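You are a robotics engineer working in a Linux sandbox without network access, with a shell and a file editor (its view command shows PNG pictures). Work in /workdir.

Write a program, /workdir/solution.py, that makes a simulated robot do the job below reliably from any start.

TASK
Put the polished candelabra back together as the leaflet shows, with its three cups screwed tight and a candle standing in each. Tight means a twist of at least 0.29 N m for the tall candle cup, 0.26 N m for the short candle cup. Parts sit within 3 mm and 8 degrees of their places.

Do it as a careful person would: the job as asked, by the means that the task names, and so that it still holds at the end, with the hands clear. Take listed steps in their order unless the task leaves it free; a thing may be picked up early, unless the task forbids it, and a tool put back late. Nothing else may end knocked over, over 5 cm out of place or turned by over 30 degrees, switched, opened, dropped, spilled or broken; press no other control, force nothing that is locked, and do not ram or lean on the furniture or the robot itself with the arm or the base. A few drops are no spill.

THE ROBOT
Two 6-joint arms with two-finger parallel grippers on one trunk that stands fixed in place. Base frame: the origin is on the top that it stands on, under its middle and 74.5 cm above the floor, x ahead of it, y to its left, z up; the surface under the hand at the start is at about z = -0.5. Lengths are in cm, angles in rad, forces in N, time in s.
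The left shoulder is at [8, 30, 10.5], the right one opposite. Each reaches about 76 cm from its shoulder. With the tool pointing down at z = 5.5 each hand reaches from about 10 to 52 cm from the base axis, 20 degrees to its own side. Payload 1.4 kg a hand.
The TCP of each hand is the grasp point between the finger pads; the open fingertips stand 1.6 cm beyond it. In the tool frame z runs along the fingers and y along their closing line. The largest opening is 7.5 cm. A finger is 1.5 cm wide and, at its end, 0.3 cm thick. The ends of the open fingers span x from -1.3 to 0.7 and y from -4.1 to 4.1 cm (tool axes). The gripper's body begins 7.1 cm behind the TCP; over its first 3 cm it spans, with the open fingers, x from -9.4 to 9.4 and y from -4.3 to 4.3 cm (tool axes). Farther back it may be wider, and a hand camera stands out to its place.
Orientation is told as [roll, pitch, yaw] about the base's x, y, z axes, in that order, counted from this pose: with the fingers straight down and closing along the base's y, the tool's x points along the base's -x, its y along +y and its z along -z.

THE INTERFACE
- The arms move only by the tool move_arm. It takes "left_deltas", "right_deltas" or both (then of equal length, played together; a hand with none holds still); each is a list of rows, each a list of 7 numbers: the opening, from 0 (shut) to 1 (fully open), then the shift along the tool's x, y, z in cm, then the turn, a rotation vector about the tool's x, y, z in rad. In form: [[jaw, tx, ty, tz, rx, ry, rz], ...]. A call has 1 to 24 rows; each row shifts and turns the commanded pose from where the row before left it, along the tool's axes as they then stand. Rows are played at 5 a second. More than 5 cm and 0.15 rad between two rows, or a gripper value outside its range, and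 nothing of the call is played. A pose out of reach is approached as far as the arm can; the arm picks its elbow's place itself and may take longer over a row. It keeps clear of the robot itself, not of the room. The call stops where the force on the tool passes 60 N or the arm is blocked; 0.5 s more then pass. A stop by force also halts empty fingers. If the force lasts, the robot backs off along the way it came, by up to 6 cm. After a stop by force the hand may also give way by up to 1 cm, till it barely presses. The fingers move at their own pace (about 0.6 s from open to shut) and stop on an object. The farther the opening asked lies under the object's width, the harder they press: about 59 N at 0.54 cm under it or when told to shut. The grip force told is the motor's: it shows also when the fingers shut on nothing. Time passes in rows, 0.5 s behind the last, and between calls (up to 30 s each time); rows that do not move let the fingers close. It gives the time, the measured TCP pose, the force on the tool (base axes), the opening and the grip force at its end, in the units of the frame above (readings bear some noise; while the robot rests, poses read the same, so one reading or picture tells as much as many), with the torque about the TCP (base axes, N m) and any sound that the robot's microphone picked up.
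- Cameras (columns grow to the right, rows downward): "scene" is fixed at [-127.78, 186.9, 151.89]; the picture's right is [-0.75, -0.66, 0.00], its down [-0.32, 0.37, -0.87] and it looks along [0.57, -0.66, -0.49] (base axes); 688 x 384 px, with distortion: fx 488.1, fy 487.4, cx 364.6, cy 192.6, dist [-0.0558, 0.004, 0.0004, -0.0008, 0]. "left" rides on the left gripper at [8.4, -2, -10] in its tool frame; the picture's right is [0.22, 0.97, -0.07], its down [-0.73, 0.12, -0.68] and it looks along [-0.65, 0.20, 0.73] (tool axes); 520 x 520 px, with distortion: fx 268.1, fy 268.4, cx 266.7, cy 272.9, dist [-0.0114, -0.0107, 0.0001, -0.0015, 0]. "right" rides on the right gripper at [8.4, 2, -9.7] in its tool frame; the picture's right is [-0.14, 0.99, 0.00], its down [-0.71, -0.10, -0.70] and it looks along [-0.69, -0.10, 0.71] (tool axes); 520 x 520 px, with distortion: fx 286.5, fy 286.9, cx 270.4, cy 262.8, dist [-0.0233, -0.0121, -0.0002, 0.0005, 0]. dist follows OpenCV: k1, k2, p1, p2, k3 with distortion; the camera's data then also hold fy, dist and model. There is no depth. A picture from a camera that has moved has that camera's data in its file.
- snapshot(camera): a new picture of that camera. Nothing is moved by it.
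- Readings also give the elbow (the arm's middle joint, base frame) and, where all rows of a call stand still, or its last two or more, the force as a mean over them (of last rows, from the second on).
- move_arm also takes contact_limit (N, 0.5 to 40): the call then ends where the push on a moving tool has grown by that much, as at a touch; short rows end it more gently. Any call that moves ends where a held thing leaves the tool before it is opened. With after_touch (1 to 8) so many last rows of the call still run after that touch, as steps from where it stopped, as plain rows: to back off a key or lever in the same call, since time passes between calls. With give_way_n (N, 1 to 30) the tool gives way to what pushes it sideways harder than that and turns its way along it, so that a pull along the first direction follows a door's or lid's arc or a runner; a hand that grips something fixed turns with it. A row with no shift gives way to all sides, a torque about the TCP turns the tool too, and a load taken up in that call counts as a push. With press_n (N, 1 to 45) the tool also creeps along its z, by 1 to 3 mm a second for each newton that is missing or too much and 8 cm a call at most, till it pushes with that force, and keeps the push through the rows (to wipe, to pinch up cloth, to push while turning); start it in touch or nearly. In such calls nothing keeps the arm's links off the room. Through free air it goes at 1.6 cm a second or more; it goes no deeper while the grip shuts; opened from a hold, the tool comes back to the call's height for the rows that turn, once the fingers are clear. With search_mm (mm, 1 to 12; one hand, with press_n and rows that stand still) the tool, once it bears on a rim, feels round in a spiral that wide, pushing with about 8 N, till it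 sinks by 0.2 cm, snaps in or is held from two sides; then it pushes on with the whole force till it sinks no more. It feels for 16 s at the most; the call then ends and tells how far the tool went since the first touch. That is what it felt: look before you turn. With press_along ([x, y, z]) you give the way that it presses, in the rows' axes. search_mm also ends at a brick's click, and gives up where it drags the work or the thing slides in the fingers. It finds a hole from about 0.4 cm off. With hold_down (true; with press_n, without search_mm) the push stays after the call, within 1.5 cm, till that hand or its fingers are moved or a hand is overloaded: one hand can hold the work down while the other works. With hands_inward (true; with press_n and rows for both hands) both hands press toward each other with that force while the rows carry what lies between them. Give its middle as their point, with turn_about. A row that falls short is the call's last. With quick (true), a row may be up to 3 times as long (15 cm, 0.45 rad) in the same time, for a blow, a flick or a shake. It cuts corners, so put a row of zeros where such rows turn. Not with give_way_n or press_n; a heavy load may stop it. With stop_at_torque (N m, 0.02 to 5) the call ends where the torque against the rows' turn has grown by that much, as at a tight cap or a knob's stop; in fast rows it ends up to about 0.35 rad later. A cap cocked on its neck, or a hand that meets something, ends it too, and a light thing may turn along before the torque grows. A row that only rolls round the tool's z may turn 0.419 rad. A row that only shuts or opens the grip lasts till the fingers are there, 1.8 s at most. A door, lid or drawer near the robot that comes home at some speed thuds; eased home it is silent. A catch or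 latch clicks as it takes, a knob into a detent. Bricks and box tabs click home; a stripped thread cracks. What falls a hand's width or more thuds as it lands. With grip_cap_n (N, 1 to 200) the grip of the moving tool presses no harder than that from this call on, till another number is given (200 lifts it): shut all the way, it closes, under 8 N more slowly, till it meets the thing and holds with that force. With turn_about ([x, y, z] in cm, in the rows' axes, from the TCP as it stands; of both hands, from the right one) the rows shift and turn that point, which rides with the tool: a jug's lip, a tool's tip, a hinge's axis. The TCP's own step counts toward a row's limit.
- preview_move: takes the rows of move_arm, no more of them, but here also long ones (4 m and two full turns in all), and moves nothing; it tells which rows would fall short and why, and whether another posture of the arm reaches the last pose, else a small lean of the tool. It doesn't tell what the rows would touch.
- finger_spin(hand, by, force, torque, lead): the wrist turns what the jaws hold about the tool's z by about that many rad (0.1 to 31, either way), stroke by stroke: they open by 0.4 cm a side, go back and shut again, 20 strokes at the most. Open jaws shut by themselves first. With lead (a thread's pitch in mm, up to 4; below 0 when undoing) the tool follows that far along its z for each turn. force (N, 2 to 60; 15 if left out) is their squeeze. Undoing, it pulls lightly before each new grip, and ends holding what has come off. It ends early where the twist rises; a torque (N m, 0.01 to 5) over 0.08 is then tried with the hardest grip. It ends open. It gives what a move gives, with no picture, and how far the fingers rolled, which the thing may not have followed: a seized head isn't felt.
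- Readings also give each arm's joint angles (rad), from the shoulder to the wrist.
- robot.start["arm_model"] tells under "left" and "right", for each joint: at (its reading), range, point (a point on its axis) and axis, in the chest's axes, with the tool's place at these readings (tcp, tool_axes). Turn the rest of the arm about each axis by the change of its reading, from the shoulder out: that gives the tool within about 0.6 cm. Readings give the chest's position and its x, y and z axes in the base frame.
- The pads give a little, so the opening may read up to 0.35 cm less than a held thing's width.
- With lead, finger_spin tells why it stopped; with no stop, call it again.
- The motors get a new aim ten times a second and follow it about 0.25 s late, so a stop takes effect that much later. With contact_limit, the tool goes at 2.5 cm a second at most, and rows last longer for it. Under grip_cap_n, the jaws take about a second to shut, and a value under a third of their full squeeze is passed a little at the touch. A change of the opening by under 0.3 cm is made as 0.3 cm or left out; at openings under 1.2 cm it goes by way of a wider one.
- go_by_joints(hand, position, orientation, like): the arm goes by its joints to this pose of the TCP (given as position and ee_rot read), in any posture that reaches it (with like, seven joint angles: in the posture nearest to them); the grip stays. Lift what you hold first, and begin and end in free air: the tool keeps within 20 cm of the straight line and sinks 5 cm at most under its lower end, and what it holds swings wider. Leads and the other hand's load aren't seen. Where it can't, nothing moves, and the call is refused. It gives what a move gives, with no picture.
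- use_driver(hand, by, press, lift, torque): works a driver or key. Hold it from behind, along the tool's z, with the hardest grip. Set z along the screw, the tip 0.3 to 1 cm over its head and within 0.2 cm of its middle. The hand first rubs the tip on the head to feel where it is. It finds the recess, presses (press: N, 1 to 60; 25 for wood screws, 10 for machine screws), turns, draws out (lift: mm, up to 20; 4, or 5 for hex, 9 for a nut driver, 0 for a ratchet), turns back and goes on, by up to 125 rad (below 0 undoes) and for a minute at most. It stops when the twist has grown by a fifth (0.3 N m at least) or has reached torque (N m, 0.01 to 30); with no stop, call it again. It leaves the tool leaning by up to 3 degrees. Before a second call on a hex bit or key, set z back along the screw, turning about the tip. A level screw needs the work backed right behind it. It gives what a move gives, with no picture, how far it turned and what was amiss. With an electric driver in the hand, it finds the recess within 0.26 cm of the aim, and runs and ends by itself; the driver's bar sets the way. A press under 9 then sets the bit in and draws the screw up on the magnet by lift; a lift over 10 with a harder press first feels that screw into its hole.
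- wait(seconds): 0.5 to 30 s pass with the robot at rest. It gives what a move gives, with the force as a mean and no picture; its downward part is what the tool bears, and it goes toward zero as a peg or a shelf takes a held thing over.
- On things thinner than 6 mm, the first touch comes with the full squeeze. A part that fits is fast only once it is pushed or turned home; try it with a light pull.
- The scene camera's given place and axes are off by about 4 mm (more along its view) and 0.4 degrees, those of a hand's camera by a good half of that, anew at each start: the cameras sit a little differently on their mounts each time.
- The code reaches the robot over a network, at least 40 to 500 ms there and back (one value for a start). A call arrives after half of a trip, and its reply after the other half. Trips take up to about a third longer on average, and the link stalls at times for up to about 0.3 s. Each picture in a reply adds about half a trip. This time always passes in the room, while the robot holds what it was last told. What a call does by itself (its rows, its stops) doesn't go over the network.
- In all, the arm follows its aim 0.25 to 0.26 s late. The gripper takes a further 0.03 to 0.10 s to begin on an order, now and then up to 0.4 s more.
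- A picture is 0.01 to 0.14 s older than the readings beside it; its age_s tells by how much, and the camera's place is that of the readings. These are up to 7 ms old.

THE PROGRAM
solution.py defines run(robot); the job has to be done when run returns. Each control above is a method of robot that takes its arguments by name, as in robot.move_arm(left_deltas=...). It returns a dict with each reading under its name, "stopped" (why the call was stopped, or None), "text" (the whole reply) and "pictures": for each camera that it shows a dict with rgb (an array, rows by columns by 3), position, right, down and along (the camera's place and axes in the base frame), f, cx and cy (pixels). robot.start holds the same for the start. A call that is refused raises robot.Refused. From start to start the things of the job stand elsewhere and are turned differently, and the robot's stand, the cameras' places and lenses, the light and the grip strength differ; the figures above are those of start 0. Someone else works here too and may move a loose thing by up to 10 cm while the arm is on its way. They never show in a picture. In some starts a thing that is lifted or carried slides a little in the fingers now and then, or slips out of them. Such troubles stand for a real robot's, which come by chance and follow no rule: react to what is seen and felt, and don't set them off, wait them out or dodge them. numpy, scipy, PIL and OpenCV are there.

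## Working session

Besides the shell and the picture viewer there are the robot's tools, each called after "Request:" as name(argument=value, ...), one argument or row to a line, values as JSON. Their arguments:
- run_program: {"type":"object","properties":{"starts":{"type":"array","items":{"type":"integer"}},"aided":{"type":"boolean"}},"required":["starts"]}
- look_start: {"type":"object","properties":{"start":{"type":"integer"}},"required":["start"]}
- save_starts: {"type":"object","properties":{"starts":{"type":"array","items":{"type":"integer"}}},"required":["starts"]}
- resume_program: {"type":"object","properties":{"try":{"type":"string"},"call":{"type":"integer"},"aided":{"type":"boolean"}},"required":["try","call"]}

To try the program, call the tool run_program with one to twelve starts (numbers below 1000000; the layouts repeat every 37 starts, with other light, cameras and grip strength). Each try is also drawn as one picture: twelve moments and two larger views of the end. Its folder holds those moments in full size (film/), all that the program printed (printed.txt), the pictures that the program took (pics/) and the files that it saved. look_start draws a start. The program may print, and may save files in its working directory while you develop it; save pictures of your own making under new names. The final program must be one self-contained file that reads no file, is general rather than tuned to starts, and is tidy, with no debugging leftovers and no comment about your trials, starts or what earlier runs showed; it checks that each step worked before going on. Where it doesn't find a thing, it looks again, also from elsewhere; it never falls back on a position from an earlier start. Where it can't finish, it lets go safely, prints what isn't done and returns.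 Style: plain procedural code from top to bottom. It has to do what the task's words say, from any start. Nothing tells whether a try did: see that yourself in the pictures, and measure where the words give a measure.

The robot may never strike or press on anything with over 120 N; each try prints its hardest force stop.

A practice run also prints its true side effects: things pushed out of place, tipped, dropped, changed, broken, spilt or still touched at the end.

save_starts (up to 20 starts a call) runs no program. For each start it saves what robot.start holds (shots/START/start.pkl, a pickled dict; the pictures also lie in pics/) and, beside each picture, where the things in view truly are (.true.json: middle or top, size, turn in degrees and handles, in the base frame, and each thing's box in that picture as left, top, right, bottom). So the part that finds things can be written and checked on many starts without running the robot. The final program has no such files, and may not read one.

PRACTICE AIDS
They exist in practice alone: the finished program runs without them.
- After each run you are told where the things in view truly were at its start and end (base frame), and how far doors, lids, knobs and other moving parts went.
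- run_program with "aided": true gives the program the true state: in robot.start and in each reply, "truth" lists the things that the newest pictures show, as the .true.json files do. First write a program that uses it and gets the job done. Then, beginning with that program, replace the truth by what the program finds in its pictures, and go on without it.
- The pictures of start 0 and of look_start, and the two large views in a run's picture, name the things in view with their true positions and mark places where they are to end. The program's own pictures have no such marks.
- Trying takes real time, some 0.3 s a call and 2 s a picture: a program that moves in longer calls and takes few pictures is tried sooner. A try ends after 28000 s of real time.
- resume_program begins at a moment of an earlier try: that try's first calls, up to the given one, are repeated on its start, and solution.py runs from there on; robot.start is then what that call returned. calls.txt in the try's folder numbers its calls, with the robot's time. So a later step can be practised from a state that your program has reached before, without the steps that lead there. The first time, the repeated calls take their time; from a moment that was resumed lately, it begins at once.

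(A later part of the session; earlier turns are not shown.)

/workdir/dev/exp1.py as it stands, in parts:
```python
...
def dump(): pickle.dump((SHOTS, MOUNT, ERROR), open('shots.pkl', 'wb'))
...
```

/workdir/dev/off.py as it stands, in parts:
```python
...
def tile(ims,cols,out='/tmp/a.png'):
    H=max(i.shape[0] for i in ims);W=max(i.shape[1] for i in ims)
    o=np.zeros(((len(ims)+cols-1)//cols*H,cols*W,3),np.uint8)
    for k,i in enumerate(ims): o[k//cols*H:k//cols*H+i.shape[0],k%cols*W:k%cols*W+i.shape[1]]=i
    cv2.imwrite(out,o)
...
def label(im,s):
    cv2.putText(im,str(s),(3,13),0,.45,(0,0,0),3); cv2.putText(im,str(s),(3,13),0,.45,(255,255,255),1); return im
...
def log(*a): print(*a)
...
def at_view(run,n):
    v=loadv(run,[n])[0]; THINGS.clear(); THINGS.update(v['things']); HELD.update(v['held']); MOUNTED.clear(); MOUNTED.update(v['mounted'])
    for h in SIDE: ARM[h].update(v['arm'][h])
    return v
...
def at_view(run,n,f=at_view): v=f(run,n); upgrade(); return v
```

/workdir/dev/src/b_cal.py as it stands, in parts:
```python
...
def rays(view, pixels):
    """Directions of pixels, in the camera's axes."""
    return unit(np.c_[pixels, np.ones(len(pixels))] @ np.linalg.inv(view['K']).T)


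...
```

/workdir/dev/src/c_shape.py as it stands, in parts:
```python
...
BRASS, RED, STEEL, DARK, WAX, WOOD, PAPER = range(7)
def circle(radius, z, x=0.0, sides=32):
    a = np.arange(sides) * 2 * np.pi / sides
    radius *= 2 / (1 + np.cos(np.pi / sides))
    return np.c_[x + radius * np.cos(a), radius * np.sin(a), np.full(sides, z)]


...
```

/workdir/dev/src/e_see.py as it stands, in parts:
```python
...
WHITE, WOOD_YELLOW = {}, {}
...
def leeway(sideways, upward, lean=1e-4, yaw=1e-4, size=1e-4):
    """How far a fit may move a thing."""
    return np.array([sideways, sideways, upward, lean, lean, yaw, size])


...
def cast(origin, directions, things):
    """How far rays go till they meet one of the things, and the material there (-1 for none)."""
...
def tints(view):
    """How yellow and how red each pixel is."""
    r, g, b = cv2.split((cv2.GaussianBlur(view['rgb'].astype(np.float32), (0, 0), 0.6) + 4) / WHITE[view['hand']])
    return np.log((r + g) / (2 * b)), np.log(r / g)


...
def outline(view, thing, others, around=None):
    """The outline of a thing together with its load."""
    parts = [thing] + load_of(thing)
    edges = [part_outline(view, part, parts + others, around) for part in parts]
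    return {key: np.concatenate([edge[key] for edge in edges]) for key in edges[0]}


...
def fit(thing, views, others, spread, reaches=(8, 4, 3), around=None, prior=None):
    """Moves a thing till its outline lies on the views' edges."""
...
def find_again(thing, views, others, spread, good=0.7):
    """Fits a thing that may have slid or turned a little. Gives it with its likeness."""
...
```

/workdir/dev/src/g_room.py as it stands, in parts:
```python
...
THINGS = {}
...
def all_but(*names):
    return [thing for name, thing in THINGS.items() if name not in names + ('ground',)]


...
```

Request:
run_program(
  starts=[112,113,114,115,116,118,119,120,121,122,124,125],
)

```text
start 112: the program ran to its end; ended at 1393 s after 1040 calls; force stops 0; side effects: none; picture: runs/033_start112/film.png
truly, at the start (base frame, cm): turned stem middle [13.3, 3.0, 2.4], turned -30.0 degrees; scrolled arm middle [42.1, 18.7, 1.5], turned 91.0 degrees; short striped candle middle [45.4, -19.0, 6.2], turned 138.0 degrees; drip pan middle [33.7, 14.6, 0.9], turned -55.0 degrees; short striped candle middle [45.8, -24.4, 6.2], turned 138.0 degrees; drip pan middle [42.5, -10.3, 0.9], turned 161.0 degrees; short striped candle middle [46.3, -29.7, 6.2], turned -164.0 degrees; tall candle cup middle [29.3, -33.1, 3.0], turned -105.0 degrees; short candle cup middle [17.3, 23.4, 1.7], turned -10.0 degrees; short candle cup middle [13.3, -21.3, 0.9], turned 29.0 degrees; green project board middle [33.9, -0.5, 1.1], turned -85.0 degrees; candelabra foot middle [33.9, -0.5, 6.0], turned -85.0 degrees; yellow t-shirt middle [29.3, -59.2, 1.7], its own corners (two of the hem, then the upper outer ends) [[24.5, -62.0, -0.2], [29.7, -58.6, -0.4], [33.2, -65.1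, -0.4], [23.9, -48.2, -0.4]], the middle of its top edge [33.6, -55.3, -0.3], 22% lying open; candelabra leaflet middle [62.2, 2.5, 12.7], turned -85.0 degrees
truly, at the end (base frame, cm): turned stem middle [34.6, 0.0, 6.4], turned -40.0 degrees; scrolled arm middle [34.5, 0.0, 10.5], turned 88.0 degrees; short striped candle middle [34.7, 8.6, 18.3], turned -165.0 degrees; drip pan middle [34.8, 8.5, 11.0], turned -12.0 degrees; short striped candle middle [34.5, 0.0, 19.4], turned -116.0 degrees; drip pan middle [34.3, -8.6, 11.0], turned -136.0 degrees; short striped candle middle [34.2, -8.5, 18.3], turned -134.0 degrees; tall candle cup middle [34.5, 0.0, 13.1], turned 42.0 degrees; short candle cup middle [34.7, 8.5, 12.7], turned 70.0 degrees; short candle cup middle [34.2, -8.6, 12.7], turned -62.0 degrees
truly, parts that move: citrus press lever turns from 0 (shut) to 62 (open) degrees: 3.1 at the start, 3.1 to 3.1 on the way, 3.1 at the end
Taking a new look: the tall cup is no longer where it was
The tall cup is tight at 0.54 N m.
The left cup is tight at 0.48 N m.
The right cup is tight at 0.45 N m.
The candelabra is together.

start 113: the program ran to its end; ended at 1464 s after 1063 calls; force stops 0; side effects: none; picture: runs/033_start113/film.png
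truly, at the start (base frame, cm): turned stem middle [10.2, 7.8, 2.5], turned -57.0 degrees; scrolled arm middle [42.3, 31.9, 1.6], turned 106.0 degrees; short striped candle middle [45.1, -6.9, 6.3], turned -5.0 degrees; drip pan middle [31.2, 32.1, 1.0], turned 2.0 degrees; short striped candle middle [45.8, -12.3, 6.3], turned -87.0 degrees; drip pan middle [36.7, -1.0, 1.0], turned 167.0 degrees; short striped candle middle [46.6, -17.6, 6.3], turned -101.0 degrees; tall candle cup middle [14.4, -4.7, 2.2], turned -77.0 degrees; short candle cup middle [26.0, 23.3, 1.8], turned 155.0 degrees; short candle cup middle [32.0, -22.2, 1.8], turned 153.0 degrees; candelabra foot middle [32.5, 11.2, 6.2], turned -82.0 degrees; yellow t-shirt middle [31.0, -47.6, 1.7], its own corners (two of the hem, then the upper outer ends) [[26.3, -50.6, -0.2], [31.3, -47.0, -0.3], [35.1, -53.3, -0.4], [25.0, -36.8, -0.3]], the middle of its top edge [35.0, -43.5, -0.3], 22% lying open; green project board middle [32.5, 11.2, 1.1], turned -82.0 degrees; candelabra leaflet middle [61.3, 14.9, 12.8], turned -81.0 degrees
truly, at the end (base frame, cm): turned stem middle [32.6, 11.4, 6.5], turned 59.0 degrees; scrolled arm middle [32.6, 11.4, 10.6], turned 95.0 degrees; short striped candle middle [31.8, 20.0, 18.6], turned 48.0 degrees; drip pan middle [31.9, 19.9, 11.2], turned -40.0 degrees; short striped candle middle [32.6, 11.3, 19.7], turned -80.0 degrees; drip pan middle [33.3, 2.7, 11.2], turned 48.0 degrees; short striped candle middle [33.3, 2.7, 18.6], turned -71.0 degrees; tall candle cup middle [32.6, 11.3, 13.3], turned -70.0 degrees; short candle cup middle [31.8, 20.0, 12.9], turned 11.0 degrees; short candle cup middle [33.3, 2.7, 12.9], turned 91.0 degrees
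Taking a new look: the tall cup is no longer where it was
The tall cup is tight at 0.81 N m.
The left cup is tight at 0.55 N m.
The right cup is tight at 0.48 N m.
The candelabra is together.

start 114: the program ran to its end; ended at 1592 s after 1075 calls; force stops 0; side effects: none; picture: runs/033_start114/film.png
truly, at the start (base frame, cm): turned stem middle [24.1, 3.0, 3.4], turned -160.0 degrees; scrolled arm middle [48.3, 18.3, 1.6], turned -133.0 degrees; short striped candle middle [41.2, -19.0, 6.3], turned 74.0 degrees; drip pan middle [34.1, -8.5, 1.0], turned 7.0 degrees; short striped candle middle [40.3, -24.3, 6.3], turned 56.0 degrees; drip pan middle [49.3, 0.1, 1.0], turned -115.0 degrees; short striped candle middle [39.5, -29.7, 6.3], turned 50.0 degrees; tall candle cup middle [20.9, -25.1, 3.1], turned 68.0 degrees; short candle cup middle [24.2, 32.1, 1.8], turned 72.0 degrees; short candle cup middle [11.6, -18.1, 1.0], turned 126.0 degrees; candelabra leaflet middle [60.8, -14.8, 12.8], turned -99.0 degrees; candelabra foot middle [34.7, 1.8, 6.2], turned -99.0 degrees; green project board middle [34.7, 1.8, 1.2], turned -99.0 degrees; yellow t-shirt middle [15.6, -53.8, 1.7], its own corners (two of the hem, then the upper outer ends) [[10.3, -55.3, -0.1], [16.1, -53.3, -0.3], [17.9, -60.5, -0.3], [13.2, -41.8, -0.3]], the middle of its top edge [20.7, -51.1, -0.3], 22% lying open
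truly, at the end (base frame, cm): turned stem middle [35.0, 2.3, 6.5], turned 147.0 degrees; drip pan middle [32.0, -5.8, 11.2], turned -23.0 degrees; short striped candle middle [32.1, -5.8, 18.5], turned 98.0 degrees; short candle cup middle [32.1, -5.9, 12.8], turned -168.0 degrees
Taking a new look: the stem is not in the fingers as it should be
The tall cup is tight at 0.89 N m.
The left cup is tight at 0.44 N m.
The right cup is tight at 0.50 N m.
The candelabra is together.

start 115: the program ran to its end; ended at 1745 s after 1071 calls; force stops 0; side effects: none; picture: runs/033_start115/film.png
truly, at the start (base frame, cm): turned stem middle [12.8, 20.7, 1.1], turned 86.0 degrees; scrolled arm middle [48.8, 30.5, 1.5], turned -87.0 degrees; short striped candle middle [44.2, -10.3, 6.0], turned 140.0 degrees; drip pan middle [31.8, 22.5, 0.9], turned -110.0 degrees; short striped candle middle [44.0, -15.5, 6.0], turned 112.0 degrees; drip pan middle [35.9, -6.6, 0.9], turned 16.0 degrees; short striped candle middle [43.8, -20.6, 6.0], turned 127.0 degrees; tall candle cup middle [21.1, -5.1, 2.9], turned -67.0 degrees; short candle cup middle [21.0, 38.0, 1.7], turned -161.0 degrees; short candle cup middle [22.1, -21.7, 1.7], turned -162.0 degrees; candelabra foot middle [35.5, 8.7, 5.8], turned -92.0 degrees; green project board middle [35.5, 8.7, 1.0], turned -92.0 degrees; yellow t-shirt middle [23.6, -48.9, 1.7], its own corners (two of the hem, then the upper outer ends) [[18.5, -51.1, -0.2], [24.0, -48.4, -0.3], [26.6, -55.2, -0.4], [19.6, -37.3, -0.4]], the middle of its top edge [28.3, -45.6, -0.3], 22% lying open; candelabra leaflet middle [63.5, 7.7, 12.8], turned -92.0 degrees
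truly, at the end (base frame, cm): turned stem middle [35.8, 8.8, 6.1], turned -125.0 degrees; scrolled arm middle [35.7, 8.8, 10.1], turned -104.0 degrees; short striped candle middle [37.7, 16.8, 17.6], turned 142.0 degrees; drip pan middle [37.6, 16.8, 10.6], turned -111.0 degrees; short striped candle middle [35.8, 8.9, 18.7], turned -169.0 degrees; drip pan middle [33.8, 0.8, 10.6], turned 0.0 degrees; short striped candle middle [33.7, 0.9, 17.6], turned 169.0 degrees; tall candle cup middle [35.7, 8.9, 12.6], turned -5.0 degrees; short candle cup middle [37.7, 16.8, 12.2], turned 122.0 degrees; short candle cup middle [33.8, 0.8, 12.2], turned -149.0 degrees
Taking a new look: the tall cup is no longer where it was
The tall cup is tight at 0.65 N m.
The left cup is tight at 0.68 N m.
The right cup is tight at 0.65 N m.
The candelabra is together.

start 116: the program ran to its end; ended at 1577 s after 1104 calls; force stops 0; side effects: none; picture: runs/033_start116/film.png
truly, at the start (base frame, cm): turned stem middle [20.7, 5.4, 3.3], turned -130.0 degrees; scrolled arm middle [45.7, 13.7, 1.6], turned -57.0 degrees; short striped candle middle [44.6, -26.4, 6.1], turned -24.0 degrees; drip pan middle [32.5, 9.9, 1.0], turned -128.0 degrees; short striped candle middle [44.5, -31.6, 6.1], turned 138.0 degrees; drip pan middle [41.2, -18.1, 1.0], turned 166.0 degrees; short striped candle middle [44.4, -36.9, 6.1], turned 172.0 degrees; tall candle cup middle [25.7, 1.0, 3.0], turned -85.0 degrees; short candle cup middle [18.0, 19.0, 1.2], turned 58.0 degrees; short candle cup middle [24.6, -13.4, 1.8], turned -5.0 degrees; green project board middle [35.5, -7.1, 1.1], turned -91.0 degrees; candelabra foot middle [35.5, -7.1, 6.0], turned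 -91.0 degrees; candelabra leaflet middle [63.5, -7.7, 12.8], turned -91.0 degrees; yellow t-shirt middle [24.3, -64.9, 1.7], its own corners (two of the hem, then the upper outer ends) [[19.3, -67.1, -0.1], [24.8, -64.3, -0.3], [27.5, -71.1, -0.3], [20.2, -53.3, -0.3]], the middle of its top edge [29.0, -61.4, -0.3], 22% lying open
truly, at the end (base frame, cm): turned stem middle [36.4, -7.0, 6.3], turned -139.0 degrees; scrolled arm middle [36.4, -7.0, 10.3], turned -101.0 degrees; short striped candle middle [38.0, 1.4, 18.1], turned 39.0 degrees; drip pan middle [38.0, 1.2, 10.9], turned -157.0 degrees; short striped candle middle [36.4, -6.9, 19.1], turned -172.0 degrees; drip pan middle [34.8, -15.2, 10.9], turned 124.0 degrees; short striped candle middle [34.8, -15.2, 18.1], turned -145.0 degrees; tall candle cup middle [36.4, -6.9, 12.9], turned 6.0 degrees; short candle cup middle [38.0, 1.3, 12.5], turned -145.0 degrees; short candle cup middle [34.8, -15.2, 12.5], turned -68.0 degrees
truly, parts that move: citrus press lever turns from 0 (shut) to 62 (open) degrees: -0 at the start, -0 to -0 on the way, -0 at the end
The tall cup is tight at 0.59 N m.
The left cup is tight at 0.47 N m.
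The right cup is tight at 0.55 N m.
The candelabra is together.

start 118: the program ran to its end; ended at 802 s after 386 calls; force stops 0; side effects: cand cup0 is still touched; picture: runs/033_start118/film.png
truly, at the start (base frame, cm): turned stem middle [17.6, -14.1, 3.0], turned 48.0 degrees; scrolled arm middle [36.8, 16.7, 1.2], turned -74.0 degrees; short striped candle middle [44.1, -23.0, 5.9], turned 87.0 degrees; drip pan middle [28.2, 20.9, 0.6], turned 70.0 degrees; short striped candle middle [44.5, -28.4, 5.9], turned 67.0 degrees; drip pan middle [42.5, 0.0, 0.6], turned 133.0 degrees; short striped candle middle [45.0, -33.8, 5.9], turned -125.0 degrees; tall candle cup middle [11.0, -9.2, 1.4], turned 121.0 degrees; short candle cup middle [16.9, 13.6, 1.4], turned -41.0 degrees; short candle cup middle [19.8, -30.2, 1.4], turned 172.0 degrees; green project board middle [32.5, -4.3, 0.7], turned -85.0 degrees; candelabra foot middle [32.5, -4.3, 5.8], turned -85.0 degrees; candelabra leaflet middle [60.5, -0.3, 12.4], turned -85.0 degrees; yellow t-shirt middle [27.9, -62.9, 1.3], its own corners (two of the hem, then the upper outer ends) [[23.1, -65.7, -0.6], [28.2, -62.3, -0.7], [31.7, -68.8, -0.8], [22.5, -51.9, -0.7]], the middle of its top edge [32.1, -59.0, -0.7], 22% lying open
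truly, at the end (base frame, cm): turned stem middle [32.6, -4.4, 6.1], turned 65.0 degrees; scrolled arm middle [32.5, -4.3, 10.2], turned -86.0 degrees; short striped candle middle [44.1, -23.0, 5.9], turned 87.0 degrees; drip pan middle [28.2, 20.9, 0.6], turned 70.0 degrees; short striped candle middle [44.5, -28.4, 5.9], turned 67.0 degrees; drip pan middle [42.5, 0.0, 0.6], turned 133.0 degrees; short striped candle middle [45.0, -33.8, 5.9], turned -125.0 degrees; tall candle cup middle [11.0, -9.2, 1.5], turned 121.0 degrees; short candle cup middle [19.8, -30.2, 1.4], turned 172.0 degrees; candelabra foot middle [32.5, -4.3, 5.8], turned -85.0 degrees; green project board middle [32.5, -4.3, 0.7], turned -85.0 degrees
truly, parts that move: citrus press lever turns from 0 (shut) to 62 (open) degrees: 2.9 at the start, 2.9 to 2.9 on the way, 2.9 at the end
Taking a new look: the fingers did not close on the tall cup
Taking a new look: the fingers did not close on the tall cup
Taking a new look: the fingers did not close on the tall cup
Taking a new look: the fingers did not close on the tall cup
Not done: tall cup, left pan, right pan, left cup, right cup, left candle, middle candle, right candle

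start 119: the program ran to its end; ended at 1239 s after 1024 calls; force stops 0; side effects: none; picture: runs/033_start119/film.png
truly, at the start (base frame, cm): turned stem middle [20.9, 4.7, 3.1], turned 75.0 degrees; scrolled arm middle [42.3, 19.6, 1.4], turned 90.0 degrees; short striped candle middle [47.5, -22.3, 6.0], turned 15.0 degrees; drip pan middle [35.4, 18.1, 0.8], turned -153.0 degrees; short striped candle middle [48.0, -27.6, 6.0], turned -59.0 degrees; drip pan middle [47.7, 1.0, 0.8], turned 72.0 degrees; short striped candle middle [48.4, -32.9, 6.0], turned -39.0 degrees; tall candle cup middle [12.3, -1.4, 2.0], turned 31.0 degrees; short candle cup middle [16.3, 19.5, 1.0], turned 139.0 degrees; short candle cup middle [28.0, -10.6, 1.6], turned -57.0 degrees; green project board middle [36.3, -3.9, 1.0], turned -85.0 degrees; candelabra foot middle [36.3, -3.9, 5.9], turned -85.0 degrees; tumbler middle [25.5, 60.6, 21.4], turned 167.0 degrees; yellow t-shirt middle [31.4, -62.6, 1.6], its own corners (two of the hem, then the upper outer ends) [[26.6, -65.3, -0.3], [31.7, -62.0, -0.5], [35.2, -68.5, -0.5], [26.1, -51.5, -0.5]], the middle of its top edge [35.6, -58.7, -0.4], 22% lying open; candelabra leaflet middle [64.7, -0.8, 12.6], turned -83.0 degrees; citrus press middle [42.4, 73.2, 30.4], turned -136.0 degrees
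truly, at the end (base frame, cm): turned stem middle [36.6, -3.6, 6.2], turned 40.0 degrees; scrolled arm middle [36.7, -3.5, 10.2], turned 92.0 degrees; short striped candle middle [36.4, 5.0, 18.0], turned 80.0 degrees; drip pan middle [36.4, 4.9, 10.8], turned -179.0 degrees; short striped candle middle [36.6, -3.5, 19.1], turned -6.0 degrees; drip pan middle [37.0, -12.0, 10.8], turned 71.0 degrees; short striped candle middle [36.9, -12.0, 18.0], turned -9.0 degrees; tall candle cup middle [36.6, -3.6, 12.8], turned -87.0 degrees; short candle cup middle [36.4, 4.9, 12.4], turned -147.0 degrees; short candle cup middle [36.9, -12.0, 12.4], turned -135.0 degrees; tumbler middle [25.5, 60.6, 21.4], turned 167.0 degrees
truly, parts that move: citrus press lever turns from 0 (shut) to 62 (open) degrees: -0 at the start, -0 to -0 on the way, -0 at the end
The tall cup is tight at 0.55 N m.
The left cup is tight at 0.52 N m.
The right cup is tight at 0.50 N m.
The candelabra is together.

start 120: the program ran to its end; ended at 1761 s after 1135 calls; force stops 0; side effects: none; picture: runs/033_start120/film.png
truly, at the start (base frame, cm): turned stem middle [20.9, 1.0, 2.7], turned -151.0 degrees; scrolled arm middle [48.0, 23.7, 1.1], turned -87.0 degrees; short striped candle middle [43.3, -17.0, 5.5], turned -69.0 degrees; drip pan middle [48.3, -2.4, 0.5], turned -112.0 degrees; short striped candle middle [42.8, -22.1, 5.5], turned 172.0 degrees; drip pan middle [34.2, -11.0, 0.5], turned 36.0 degrees; short striped candle middle [42.3, -27.1, 5.5], turned -73.0 degrees; tall candle cup middle [18.5, -21.9, 2.5], turned 117.0 degrees; short candle cup middle [26.8, 30.4, 1.3], turned -64.0 degrees; short candle cup middle [24.6, 11.9,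 1.3], turned -130.0 degrees; candelabra foot middle [36.0, 2.3, 5.4], turned -96.0 degrees; green project board middle [36.0, 2.3, 0.7], turned -96.0 degrees; yellow t-shirt middle [20.3, -54.4, 1.3], its own corners (two of the hem, then the upper outer ends) [[15.0, -56.2, -0.6], [20.7, -53.8, -0.7], [22.9, -60.9, -0.8], [17.1, -42.5, -0.7]], the middle of its top edge [25.2, -51.4, -0.7], 22% lying open; candelabra leaflet middle [64.0, -0.6, 12.4], turned -96.0 degrees
truly, at the end (base frame, cm): turned stem middle [36.3, 2.6, 5.7], turned -176.0 degrees; scrolled arm middle [36.3, 2.5, 9.6], turned -105.0 degrees; short striped candle middle [38.5, 10.4, 17.0], turned 4.0 degrees; drip pan middle [38.5, 10.3, 10.1], turned -73.0 degrees; tall candle cup middle [36.3, 2.5, 12.1], turned -76.0 degrees; short candle cup middle [38.5, 10.3, 11.7], turned -105.0 degrees
Taking a new look: the tall cup is no longer where it was
The tall cup is tight at 0.61 N m.
The left cup is tight at 0.53 N m.
The right cup is tight at 0.47 N m.
The candelabra is together.

start 121: the program ran to its end; ended at 1635 s after 1150 calls; force stops 0; side effects: the hand isn't clear of cand candle0; picture: runs/033_start121/film.png
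truly, at the start (base frame, cm): turned stem middle [16.7, -9.9, 2.0], turned -162.0 degrees; scrolled arm middle [32.9, 11.8, 1.1], turned 158.0 degrees; short striped candle middle [45.3, -18.4, 5.7], turned -30.0 degrees; drip pan middle [28.1, 25.6, 0.6], turned 8.0 degrees; short striped candle middle [45.9, -23.7, 5.7], turned -167.0 degrees; drip pan middle [35.3, -11.4, 0.6], turned -172.0 degrees; short striped candle middle [46.5, -28.9, 5.7], turned 20.0 degrees; tall candle cup middle [23.1, -18.6, 2.6], turned 160.0 degrees; short candle cup middle [12.5, 18.6, 0.5], turned 27.0 degrees; short candle cup middle [13.1, 6.5, 0.5], turned 101.0 degrees; green project board middle [33.6, -0.5, 0.7], turned -83.0 degrees; candelabra foot middle [33.6, -0.5, 5.6], turned -83.0 degrees; candelabra leaflet middle [61.4, 5.7, 12.4], turned -84.0 degrees; yellow t-shirt middle [30.5, -59.3, 1.3], its own corners (two of the hem, then the upper outer ends) [[25.7, -62.2, -0.6], [30.8, -58.7, -0.7], [34.4, -65.1, -0.8], [24.8, -48.4, -0.7]], the middle of its top edge [34.6, -55.3, -0.7], 22% lying open
truly, at the end (base frame, cm): turned stem middle [32.7, -0.1, 5.9], turned -168.0 degrees; scrolled arm middle [32.7, -0.1, 9.9], turned 80.0 degrees; short striped candle middle [45.4, -18.4, 5.7], turned -30.0 degrees; drip pan middle [34.1, 8.1, 10.5], turned -42.0 degrees; short striped candle middle [46.0, -23.6, 5.7], turned -167.0 degrees; drip pan middle [31.4, -8.4, 10.5], turned 160.0 degrees; short striped candle middle [46.6, -28.9, 5.7], turned 19.0 degrees; tall candle cup middle [32.7, -0.1, 12.5], turned 135.0 degrees; short candle cup middle [34.1, 8.2, 12.1], turned -70.0 degrees; short candle cup middle [31.3, -8.4, 12.1], turned -104.0 degrees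; green project board middle [33.7, -0.5, 0.7], turned -83.0 degrees; candelabra foot middle [32.7, -0.1, 5.6], turned -100.0 degrees; candelabra leaflet middle [61.4, 5.7, 12.4], turned -84.0 degrees; yellow t-shirt middle [30.5, -59.3, 1.3], its own corners (two of the hem, then the upper outer ends) [[25.7, -62.2, -0.6], [30.8, -58.7, -0.7], [34.4, -65.1, -0.8], [24.8, -48.4, -0.7]], the middle of its top edge [34.6, -55.3, -0.7], 22% lying open; citrus press lever middle [35.0, 78.2, 53.5], turned to -0.0 degrees (shut 0.0, open 62.0)
truly, parts that move: citrus press lever turns from 0 (shut) to 62 (open) degrees: -0 at the start, -0 to -0 on the way, -0 at the end
The tall cup is tight at 0.59 N m.
Taking a new look: the right arm is held back
The left cup is tight at 0.57 N m.
The right cup is tight at 0.43 N m.
Taking a new look: the candle is no longer where it was
Taking a new look: the candle is no longer where it was
Taking a new look: the candle is no longer where it was
Taking a new look: the candle is no longer where it was
Not done: left candle, middle candle, right candle

start 122: the program ran to its end; ended at 1475 s after 997 calls; force stops 0; side effects: none; picture: runs/033_start122/film.png
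truly, at the start (base frame, cm): turned stem middle [13.3, 14.9, 2.5], turned -176.0 degrees; scrolled arm middle [42.2, 23.5, 1.6], turned 79.0 degrees; short striped candle middle [41.5, -15.0, 6.4], turned -160.0 degrees; drip pan middle [31.0, 31.1, 1.1], turned -37.0 degrees; short striped candle middle [41.2, -20.4, 6.4], turned -20.0 degrees; drip pan middle [43.6, -1.6, 1.1], turned -30.0 degrees; short striped candle middle [41.2, -25.4, 6.5], turned -103.0 degrees; tall candle cup middle [12.4, -9.4, 1.7], turned 90.0 degrees; short candle cup middle [20.5, 22.7, 1.9], turned 112.0 degrees; short candle cup middle [11.2, -16.5, 1.0], turned 139.0 degrees; candelabra foot middle [32.5, 5.2, 6.2], turned -93.0 degrees; green project board middle [32.5, 5.2, 1.2], turned -93.0 degrees; candelabra leaflet middle [60.6, 3.9, 12.8], turned -93.0 degrees; yellow t-shirt middle [19.9, -52.3, 1.8], its own corners (two of the hem, then the upper outer ends) [[14.8, -54.3, -0.1], [20.4, -51.7, -0.3], [22.9, -58.6, -0.3], [16.1, -40.5, -0.3]], the middle of its top edge [24.7, -49.0, -0.2], 22% lying open
truly, at the end (base frame, cm): turned stem middle [32.4, 5.5, 6.6], turned 150.0 degrees; scrolled arm middle [32.4, 5.6, 10.7], turned -97.0 degrees; short striped candle middle [33.5, 14.2, 18.7], turned -167.0 degrees; drip pan middle [33.5, 14.1, 11.3], turned -73.0 degrees; short striped candle middle [32.5, 5.6, 19.8], turned 4.0 degrees; drip pan middle [31.4, -3.1, 11.3], turned 13.0 degrees; short striped candle middle [31.4, -3.0, 18.7], turned -106.0 degrees; tall candle cup middle [32.5, 5.6, 13.4], turned -114.0 degrees; short candle cup middle [33.5, 14.2, 13.0], turned -175.0 degrees; short candle cup middle [31.4, -3.0, 13.0], turned -92.0 degrees
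The tall cup is tight at 0.66 N m.
The left cup is tight at 0.68 N m.
The right cup is tight at 0.49 N m.
The candelabra is together.

start 124: the program ran to its end; ended at 997 s after 548 calls; force stops 0; side effects: candelabra board is still touched; picture: runs/033_start124/film.png
truly, at the start (base frame, cm): turned stem middle [20.0, 3.0, 3.5], turned 65.0 degrees; scrolled arm middle [44.1, 29.9, 1.8], turned 72.0 degrees; short striped candle middle [45.8, -7.8, 6.3], turned 4.0 degrees; drip pan middle [34.6, 20.1, 1.3], turned 36.0 degrees; short striped candle middle [46.3, -12.9, 6.3], turned -81.0 degrees; drip pan middle [32.6, -4.1, 1.3], turned -158.0 degrees; short striped candle middle [46.8, -18.0, 6.3], turned 13.0 degrees; tall candle cup middle [24.0, -20.7, 3.2], turned 95.0 degrees; short candle cup middle [28.1, 34.9, 2.1], turned -112.0 degrees; short candle cup middle [16.8, -6.6, 1.2], turned -167.0 degrees; candelabra foot middle [34.7, 9.9, 6.2], turned -85.0 degrees; yellow t-shirt middle [30.5, -48.8, 2.1], its own corners (two of the hem, then the upper outer ends) [[25.7, -51.6, 0.2], [30.8, -48.2, 0.0], [34.3, -54.6, 0.0], [25.0, -37.8, 0.0]], the middle of its top edge [34.7, -44.9, 0.1], 22% lying open; green project board middle [34.7, 9.9, 1.4], turned -85.0 degrees; candelabra leaflet middle [62.1, 14.8, 13.1], turned -86.0 degrees
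truly, at the end (base frame, cm): turned stem middle [34.8, 9.9, 6.5], turned 88.0 degrees; scrolled arm middle [34.7, 9.9, 10.4], turned -86.0 degrees; short striped candle middle [45.8, -7.8, 6.3], turned 4.0 degrees; drip pan middle [34.7, 20.1, 1.3], turned 36.0 degrees; short striped candle middle [46.3, -12.9, 6.3], turned -81.0 degrees; drip pan middle [32.6, -4.1, 1.3], turned -158.0 degrees; short striped candle middle [46.8, -18.0, 6.3], turned 13.0 degrees; tall candle cup middle [34.7, 9.9, 12.9], turned -70.0 degrees; short candle cup middle [28.2, 34.9, 2.1], turned -112.0 degrees; short candle cup middle [16.8, -6.6, 1.2], turned -167.0 degrees; candelabra foot middle [34.7, 9.9, 6.2], turned -86.0 degrees; green project board middle [34.8, 9.9, 1.4], turned -85.0 degrees; candelabra leaflet middle [62.1, 14.8, 13.1], turned -86.0 degrees
The tall cup is tight at 0.51 N m.
Taking a new look: the pan is no longer where it was
Taking a new look: the pan is no longer where it was
Taking a new look: the pan is no longer where it was
Taking a new look: the pan is no longer where it was
Not done: left pan, right pan, left cup, right cup, left candle, middle candle, right candle

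start 125: the program ran to its end; ended at 1673 s after 1123 calls; force stops 0; side effects: none; picture: runs/033_start125/film.png
truly, at the start (base frame, cm): turned stem middle [24.8, 2.7, 3.5], turned -47.0 degrees; scrolled arm middle [44.3, 23.3, 1.8], turned 91.0 degrees; short striped candle middle [48.2, -15.5, 6.5], turned 69.0 degrees; drip pan middle [33.9, 17.7, 1.2], turned -105.0 degrees; short striped candle middle [49.1, -20.8, 6.5], turned 139.0 degrees; drip pan middle [50.6, -9.7, 1.2], turned -86.0 degrees; short striped candle middle [50.0, -26.0, 6.5], turned -82.0 degrees; tall candle cup middle [16.4, -15.6, 1.9], turned 90.0 degrees; short candle cup middle [26.5, 26.2, 2.0], turned 136.0 degrees; short candle cup middle [27.8, -14.3, 2.0], turned 79.0 degrees; yellow t-shirt middle [35.3, -56.8, 1.9], its own corners (two of the hem, then the upper outer ends) [[30.7, -59.9, 0.1], [35.6, -56.1, -0.1], [39.5, -62.3, -0.1], [29.1, -46.2, -0.1]], the middle of its top edge [39.2, -52.6, -0.1], 22% lying open; candelabra foot middle [35.5, 2.1, 6.3], turned -81.0 degrees; green project board middle [35.5, 2.1, 1.4], turned -81.0 degrees; candelabra leaflet middle [63.4, 6.8, 13.0], turned -81.0 degrees
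truly, at the end (base frame, cm): turned stem middle [35.6, 2.3, 6.6], turned -79.0 degrees; scrolled arm middle [35.6, 2.2, 10.7], turned 97.0 degrees; short striped candle middle [34.5, 10.8, 18.6], turned 122.0 degrees; drip pan middle [34.5, 10.7, 11.3], turned -132.0 degrees; short striped candle middle [35.6, 2.3, 19.6], turned -170.0 degrees; drip pan middle [36.6, -6.3, 11.3], turned -14.0 degrees; short striped candle middle [36.7, -6.2, 18.6], turned -54.0 degrees; tall candle cup middle [35.6, 2.2, 13.3], turned 133.0 degrees; short candle cup middle [34.5, 10.7, 12.9], turned -84.0 degrees; short candle cup middle [36.7, -6.2, 12.9], turned -17.0 degrees
The tall cup is tight at 0.63 N m.
Taking a new look: the pan is no longer where it was
The left cup is tight at 0.44 N m.
The right cup is tight at 0.86 N m.
The candelabra is together.
```

```bash
cd /workdir/runs; for r in 033_start118 033_start121 033_start124; do echo $r; grep -E 'TROUBLE|plan |pick look|bad width|at grip|found (tall|left (pan|candle))|CRASH' $r/log.txt | grep -v 'screw plan' | tail -22 | cut -c1-210; done; for r in 033*; do echo $r $(grep -E 'pick look' $r/log.txt | sed -E 's/.* [0-9]+ (0\.[0-9]+|1\.00) .*/\1/' | sort | head -5); done
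```

```text
033_start118
[206 405s c67] pick look tall cup 57 0.78 [0.03 0.02 0.04] [-0.1  0.6  0.3]
[209 409s c67] at grip [-0.01 -0.05 -0.09] lag [ 0.12 -0.15 -0.23] F [-0.6 -1.8 -0.3] T [0.   0.   0.02] w 4.60 g 0
[211 411s c67] bad width lag [ 0.13 -0.13 -0.24] F [-1.  -2.3  2.2] T [ 0.02 -0.07  0.  ] w 4.16 g 59
[211 411s c67] TROUBLE tall cup the fingers did not close on the tall cup 
[286 572s c76] found tall cup [10.86 -9.92  1.5 ] [-0.93  0.17 -0.31]
[286 572s c76] found left pan [27.67 20.27  0.7 ] [0.   0.01 1.  ]
[286 572s c76] found left candle [ 43.98 -23.41   5.99] [ 0. -0.  1.]
[287 572s c84] plan tall cup left [ 4.5  -0.25  0.6   2.9   0.   -1.5   0.  ] -1.7 here -0.1 slant 0.0 refused 0 (array([24.7 ,  7.94,  1.11]), array([0.79, 0.46, 0.41]))
[289 592s c84] pick look tall cup 89 0.76 [ 0.1  -0.13 -0.  ] [ 0.   0.1 -0.6]
[294 598s c84] pick look tall cup 90 0.80 [ 0.09  0.02 -0.  ] [-0.1  0.3  0.4]
[295 600s c84] at grip [ 0.01 -0.04 -0.05] lag [-0.02 -0.01  0.1 ] F [-0.3  1.2  0. ] T [-0.01  0.01  0.  ] w 4.56 g 0
[297 602s c84] bad width lag [-0.01  0.03  0.1 ] F [-1.8 -0.4  3.1] T [-0.03 -0.09  0.04] w 3.95 g 59
[297 602s c84] TROUBLE tall cup the fingers did not close on the tall cup 
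[373 769s c93] found tall cup [10.95 -9.97  1.44] [-0.94  0.18 -0.3 ]
[373 769s c93] found left pan [27.71 20.34  0.91] [-0.   -0.01  1.  ]
[373 769s c93] found left candle [ 44.08 -23.52   5.84] [ 0.01 -0.01  1.  ]
[374 769s c101] plan tall cup left [ 4.5  -0.25  0.6   2.9   0.   -1.5   0.  ] -1.7 here -0.1 slant 0.0 refused 0 (array([24.7 ,  7.94,  1.11]), array([0.79, 0.46, 0.41]))
[376 790s c101] pick look tall cup 122 0.78 [ 0.09 -0.06  0.08] [-0.1 -1.1  0.5]
[383 798s c101] pick look tall cup 123 0.80 [-0.04  0.01  0.02] [0.3 0.4 0.1]
[384 800s c101] at grip [ 0.05  0.03 -0.04] lag [ 0.01  0.07 -0.05] F [-0.6 -0.7  0.6] T [-0.01  0.    0.01] w 4.60 g 0
[386 802s c101] bad width lag [ 0.05 -0.04  0.02] F [ 0.1  1.4 -0.6] T [-0.01  0.03 -0.02] w 4.12 g 59
[386 802s c101] TROUBLE tall cup the fingers did not close on the tall cup 
033_start121
[717 956s c117] pick look right cup 117 0.61 [-0.02  0.09  0.07] [-0.3  1.6  0.2]
[720 959s c117] pick look right cup 118 0.58 [-0.05 -0.03 -0.01] [-0.1 -0.6  0.1]
[721 960s c117] at grip [0.03 0.05 0.  ] lag [0.03 0.04 0.  ] F [ 0.3 -0.1  0.7] T [-0.01 -0.03 -0.03] w 4.37 g 0
[746 991s c118] plan right cup left [ 2.9  -0.25  0.6   2.9   0.    1.1   0.  ] -1.4 here -0.0 slant 0.0 refused 0 None
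[748 996s c118] pick look right cup 126 0.87 [-0.2  -0.04  0.04] [ 0.1  0.7 -1. ]
[753 1000s c118] pick look right cup 127 0.82 [ 0.12 -0.01  0.13] [0.1 2.7 0.9]
[757 1003s c118] at grip [-0.03  0.03 -0.03] lag [ 0.06 -0.01 -0.08] F [-0.3 -0.4  0.1] T [0.02 0.   0.02] w 4.52 g 0
[958 1232s c127] plan left candle right [ 6.5 -0.2  0.2  2.   0.   0.7  0. ] -0.1 here -0.1 slant 0.0 refused 0 None
[960 1236s c127] pick look left candle 151 0.49 [-0.05  0.08 -0.  ] [-0.1 -0.1  1.2]
[960 1236s c127] TROUBLE left candle the candle is no longer where it was 
[997 1306s c143] found left candle [ 45.39 -18.46   5.62] [ 0.01 -0.01  1.  ]
[998 1306s c144] plan left candle right [ 6.5 -0.2  0.2  2.   0.   0.7  0. ] -0.2 here -0.1 slant 0.0 refused 0 None
[1000 1326s c145] pick look left candle 168 0.48 [0.02 0.11 0.02] [ 0.1 -0.2 -1.7]
[1000 1326s c145] TROUBLE left candle the candle is no longer where it was 
[1071 1461s c161] found left candle [ 45.37 -18.38   5.7 ] [ 0. -0.  1.]
[1072 1461s c161] plan left candle right [ 6.5 -0.2  0.2  2.   0.   0.7  0. ] -0.1 here -0.0 slant 0.0 refused 0 None
[1075 1480s c162] pick look left candle 200 0.50 [-0.12 -0.13 -0.02] [ 0.1 -0.2  1.4]
[1075 1480s c162] TROUBLE left candle the candle is no longer where it was 
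[1146 1614s c178] found left candle [ 45.3  -18.39   5.7 ] [ 0.01 -0.    1.  ]
[1147 1614s c179] plan left candle right [ 6.5 -0.2  0.2  2.   0.   0.7  0. ] -0.1 here -0.0 slant 0.0 refused 0 None
[1150 1634s c179] pick look left candle 233 0.47 [-0.07  0.05  0.01] [-0.1 -0.3 -1.4]
[1150 1634s c179] TROUBLE left candle the candle is no longer where it was 
033_start124
[331 521s c49] plan left pan left [ 0.95  0.15  1.    5.    0.   -0.4   0.  ] -1.7 here -0.1 slant 0.0 refused 0 (array([40.77, 30.19,  0.55]), array([0., 0., 1.]))
[334 528s c49] pick look left pan 61 0.89 [-0.07 -0.05  0.  ] [-0.   0.   0.3]
[341 536s c50] pick look left pan 62 0.37 [-0.9  -1.07  0.  ] [0.  0.  3.7]
[341 536s c50] TROUBLE left pan the pan is no longer where it was 
[377 617s c59] found left pan [34.78 20.25  1.05] [ 0. -0.  1.]
[377 617s c59] found left candle [45.79 -7.82  6.19] [ 0.01 -0.    1.  ]
[378 617s c61] plan left pan left [ 0.95  0.15  1.    5.    0.   -0.4   0.  ] -1.8 here -0.2 slant 0.0 refused 0 (array([40.77, 30.19,  0.55]), array([0., 0., 1.]))
[380 632s c61] pick look left pan 79 0.71 [-0.16 -0.01  0.01] [0.  0.  0.3]
[387 639s c61] pick look left pan 80 0.00 [0. 0. 0.] [0. 0. 0.]
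[387 639s c61] TROUBLE left pan the pan is no longer where it was 
[459 797s c74] found left pan [34.71 20.18  1.36] [-0. -0.  1.]
[459 797s c74] found left candle [45.65 -7.73  6.24] [0. 0. 1.]
[460 797s c75] plan left pan left [ 0.95  0.15  1.    5.    0.   -0.4   0.  ] -1.6 here -0.1 slant 0.0 refused 0 (array([40.77, 30.19,  0.55]), array([0., 0., 1.]))
[462 814s c75] pick look left pan 113 0.69 [-0.12 -0.04  0.  ] [0.  0.  0.2]
[466 818s c75] pick look left pan 114 0.00 [0. 0. 0.] [0. 0. 0.]
[466 818s c75] TROUBLE left pan the pan is no longer where it was 
[538 977s c82] found left pan [34.68 20.21  1.28] [-0.   -0.01  1.  ]
[538 977s c82] found left candle [45.69 -7.86  6.28] [0.01 0.01 1.  ]
[539 977s c83] plan left pan left [ 0.95  0.15  1.    5.    0.   -0.4   0.  ] -1.7 here -0.1 slant 0.0 refused 0 (array([40.77, 30.19,  0.55]), array([0., 0., 1.]))
[541 988s c83] pick look left pan 147 0.89 [-0.08 -0.03  0.  ] [0.  0.  0.1]
[548 996s c83] pick look left pan 148 0.42 [ 0.39 -0.93 -0.  ] [-0.  0.  0.]
[548 996s c83] TROUBLE left pan the pan is no longer where it was 
033_start112 0.04 0.67 0.69 0.72 0.73
033_start113 0.11 0.72 0.73 0.73 0.74
033_start114 0.73 0.73 0.77 0.79 0.79
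033_start115 0.25 0.68 0.72 0.75 0.76
033_start116 0.66 0.68 0.69 0.71 0.77
033_start118 0.71 0.76 0.76 0.77 0.77
033_start119 0.67 0.68 0.70 0.71 0.74
033_start120 0.14 0.70 0.75 0.77 0.78
033_start121 0.47 0.48 0.49 0.50 0.57
033_start122 0.66 0.67 0.69 0.71 0.78
033_start124 0.00 0.00 0.37 0.42 0.67
033_start125 0.36 0.72 0.74 0.77 0.81
```

```bash
cd /workdir/dev; cat > /tmp/c7.py <<'EOF'
exec(open('/workdir/dev/off.py').read())
ims=[]
for r,name,ns in ('033_start118','tall cup',(89,90,123)),('033_start121','left candle',(151,233,118)),('033_start124','left pan',(61,62,80)):
    for n in ns:
        v=at_view(r,n); im=v['rgb'][:,:,::-1].copy(); nm='right cup' if n==118 else name
        t,ra=find_again(THINGS[nm],[v],all_but(nm),leeway(0.5,0.05,0.03,0.15))
        if 'pan' in name: t=THINGS[nm]
        for p in outline(v,t,all_but(nm))['pixels']: cv2.circle(im,(int(p[0]*16),int(p[1]*16)),10,(255,0,255),-1,cv2.LINE_AA,4)
        ims.append(label(cv2.resize(im,(430,430),interpolation=cv2.INTER_AREA),'%s %d %.2f'%(r,n,ra)))
tile(ims,3)
EOF
OMP_NUM_THREADS=1 python3 /tmp/c7.py
```

```text
(no output)
```

View /tmp/a.png

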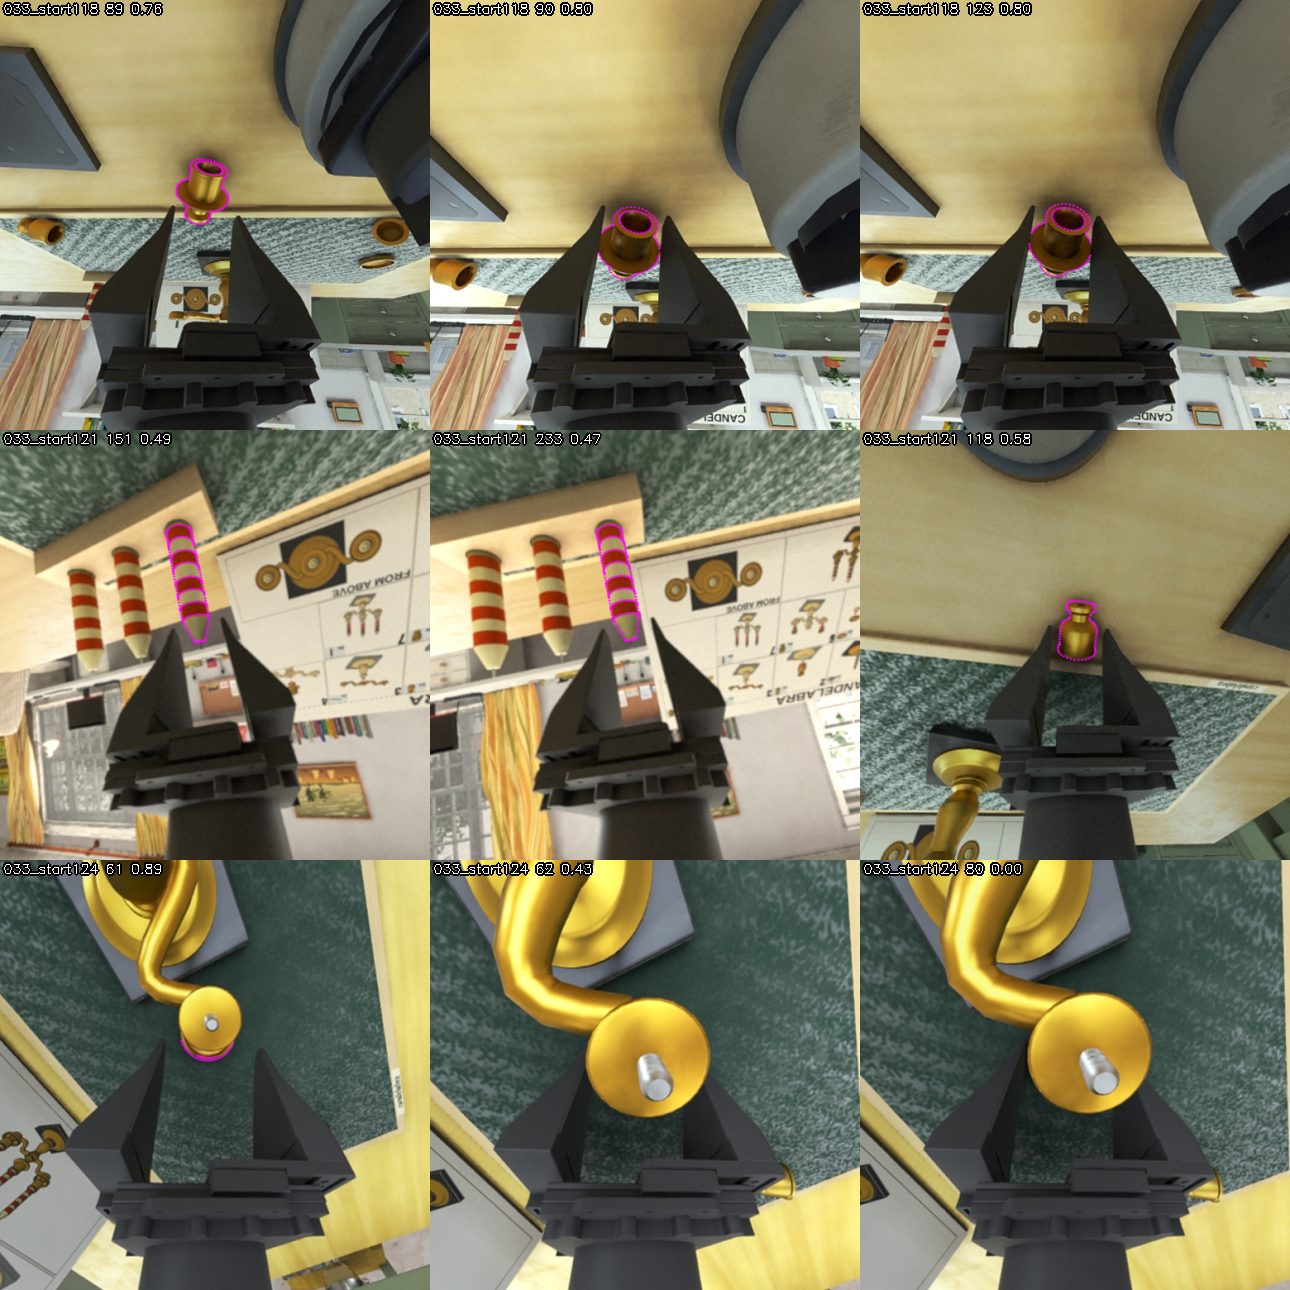

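```bash
cd /workdir/dev; cat > /tmp/c8.py <<'EOF'
exec(open('/workdir/dev/off.py').read())
import re
D=[]
for d in sorted(glob.glob('/workdir/runs/0[23]*')):
    r=d.split('/')[-1]
    if int(r[:3])<21 or int(r[:3]) in (31,32) or not os.path.exists(d+'/log.txt'): continue
    for m in re.finditer(r'pick look (.*?) (\d+) (\d\.\d\d)',open(d+'/log.txt').read()):
        name,n,ra=m[1],int(m[2]),float(m[3])
        if ra<.45: continue
        try: v=at_view(r,n)
        except Exception: continue
        t=fit(THINGS[name],[v],all_but(name),leeway(0.5,0.05,0.03,0.15),(10,6,3,2))
        yy,xx=np.mgrid[2:518:3,2:518:3]; dirs=rays(v,np.c_[xx.ravel(),yy.ravel()])@v['R'].T
        a,mat=cast(v['p'],dirs,[t]); b,_=cast(v['p'],dirs,all_but(name)+v['hands'])
        mask=ndimage.binary_erosion(((mat==(RED if 'candle' in name else BRASS))&(a<b)).reshape(xx.shape))
        y,rd=tints(v); D.append((r,v['hand'],t['kind'],n,ra,y[yy,xx][mask],rd[yy,xx][mask],WOOD_YELLOW[v['hand']]))
pickle.dump(D,open('/tmp/col.pkl','wb'))
im=np.full((600,1000,3),255,np.uint8)
for kind,col in ('b',(0,160,200)),('c',(0,0,220)):
    for r,h,k,n,ra,y,rd,w in D:
        if (k=='candle')==(kind=='c'):
            for a,b in list(zip(y,rd))[::max(1,len(y)//25)]: cv2.circle(im,(int(a*280),int(560-b*250)),1,(255,0,0) if kind=='c' and '121' in r else col,-1)
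for k in .15,.4: cv2.line(im,(0,int(560-k*250)),(1000,int(560-(k+.55*1000/280)*250)),(0,0,0))
for a in np.arange(0,3.6,.5): cv2.putText(im,'%g'%a,(int(a*280),595),0,.4,(0,0,0)); cv2.putText(im,'%g'%a,(0,int(560-a*250)),0,.4,(0,0,0))
cv2.imwrite('/tmp/a.png',im)
seen=set()
for r,h,k,n,ra,y,rd,w in D:
    if k=='candle' and len(y) and (r,h) not in seen: seen.add((r,h)); print(r[9:],h[0],ra,'y%.2f r%.2f w%.2f'%(np.median(y),np.median(rd),w),end=' | ')
EOF
OMP_NUM_THREADS=1 timeout 570 python3 /tmp/c8.py
```

```text
0 r 0.9 y1.19 r1.33 w0.33 | 0 l 0.9 y1.12 r1.26 w0.31 | 1 r 0.9 y1.31 r1.28 w0.19 | 11 l 0.92 y1.57 r1.29 w0.20 | 11 r 0.76 y1.79 r1.35 w0.29 | 2 l 0.67 y0.83 r1.27 w0.23 | 2 r 0.94 y0.77 r1.23 w0.23 | 3 r 0.9 y0.92 r1.20 w0.22 | 6 r 0.91 y1.03 r1.17 w0.38 | 12 r 0.93 y1.14 r1.37 w0.25 | 13 l 0.85 y1.41 r1.21 w0.24 | 13 r 0.81 y0.90 r1.02 w0.16 | 14 r 0.94 y0.71 r1.09 w0.22 | 37005 r 0.84 y0.99 r1.41 w0.23 | 37005 l 0.97 y0.73 r1.21 w0.22 | 37000 r 0.85 y1.03 r1.22 w0.26 | 15 r 0.9 y0.57 r1.31 w0.25 | 16 r 0.87 y1.12 r1.08 w0.21 | 18 r 0.89 y1.17 r1.12 w0.39 | 19 r 0.86 y0.67 r1.20 w0.17 | 20 r 0.58 y2.66 r1.24 w0.23 | 17 l 0.83 y0.68 r1.11 w0.13 | 21 r 0.9 y0.89 r1.44 w0.27 | 22 r 0.89 y0.63 r1.31 w0.25 | 24 r 0.9 y0.58 r1.11 w0.23 | 25 r 0.87 y0.67 r1.24 w0.23 | 26 r 0.89 y0.44 r1.18 w0.26 | 54 l 0.61 y2.16 r1.30 w0.19 | 23 r 0.83 y2.02 r1.49 w0.32 | 37001 r 0.84 y1.13 r1.46 w0.43 | 37002 l 0.85 y1.06 r1.18 w0.16 | 37002 r 0.86 y1.31 r1.19 w0.23 | 37004 l 0.9 y0.60 r1.31 w0.14 | 37004 r 0.98 y0.69 r1.48 w0.22 | 37012 r 0.9 y1.15 r1.10 w0.31 | 112 r 0.85 y0.91 r1.23 w0.24 | 113 l 0.86 y1.17 r1.12 w0.30 | 113 r 0.84 y1.12 r1.25 w0.36 | 114 r 0.89 y0.91 r1.09 w0.19 | 115 l 0.87 y0.83 r1.56 w0.26 | 115 r 0.87 y0.70 r1.66 w0.26 | 116 r 0.78 y0.96 r1.02 w0.22 | 119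 r 0.71 y1.62 r1.16 w0.33 | 120 r 0.89 y1.11 r1.16 w0.27 | 121 r 0.49 y2.34 r1.15 w0.29 | 122 l 0.91 y0.67 r1.06 w0.19 | 122 r 0.83 y0.80 r1.22 w0.27 | 125 r 0.9 y1.18 r1.45 w0.21 | 
```

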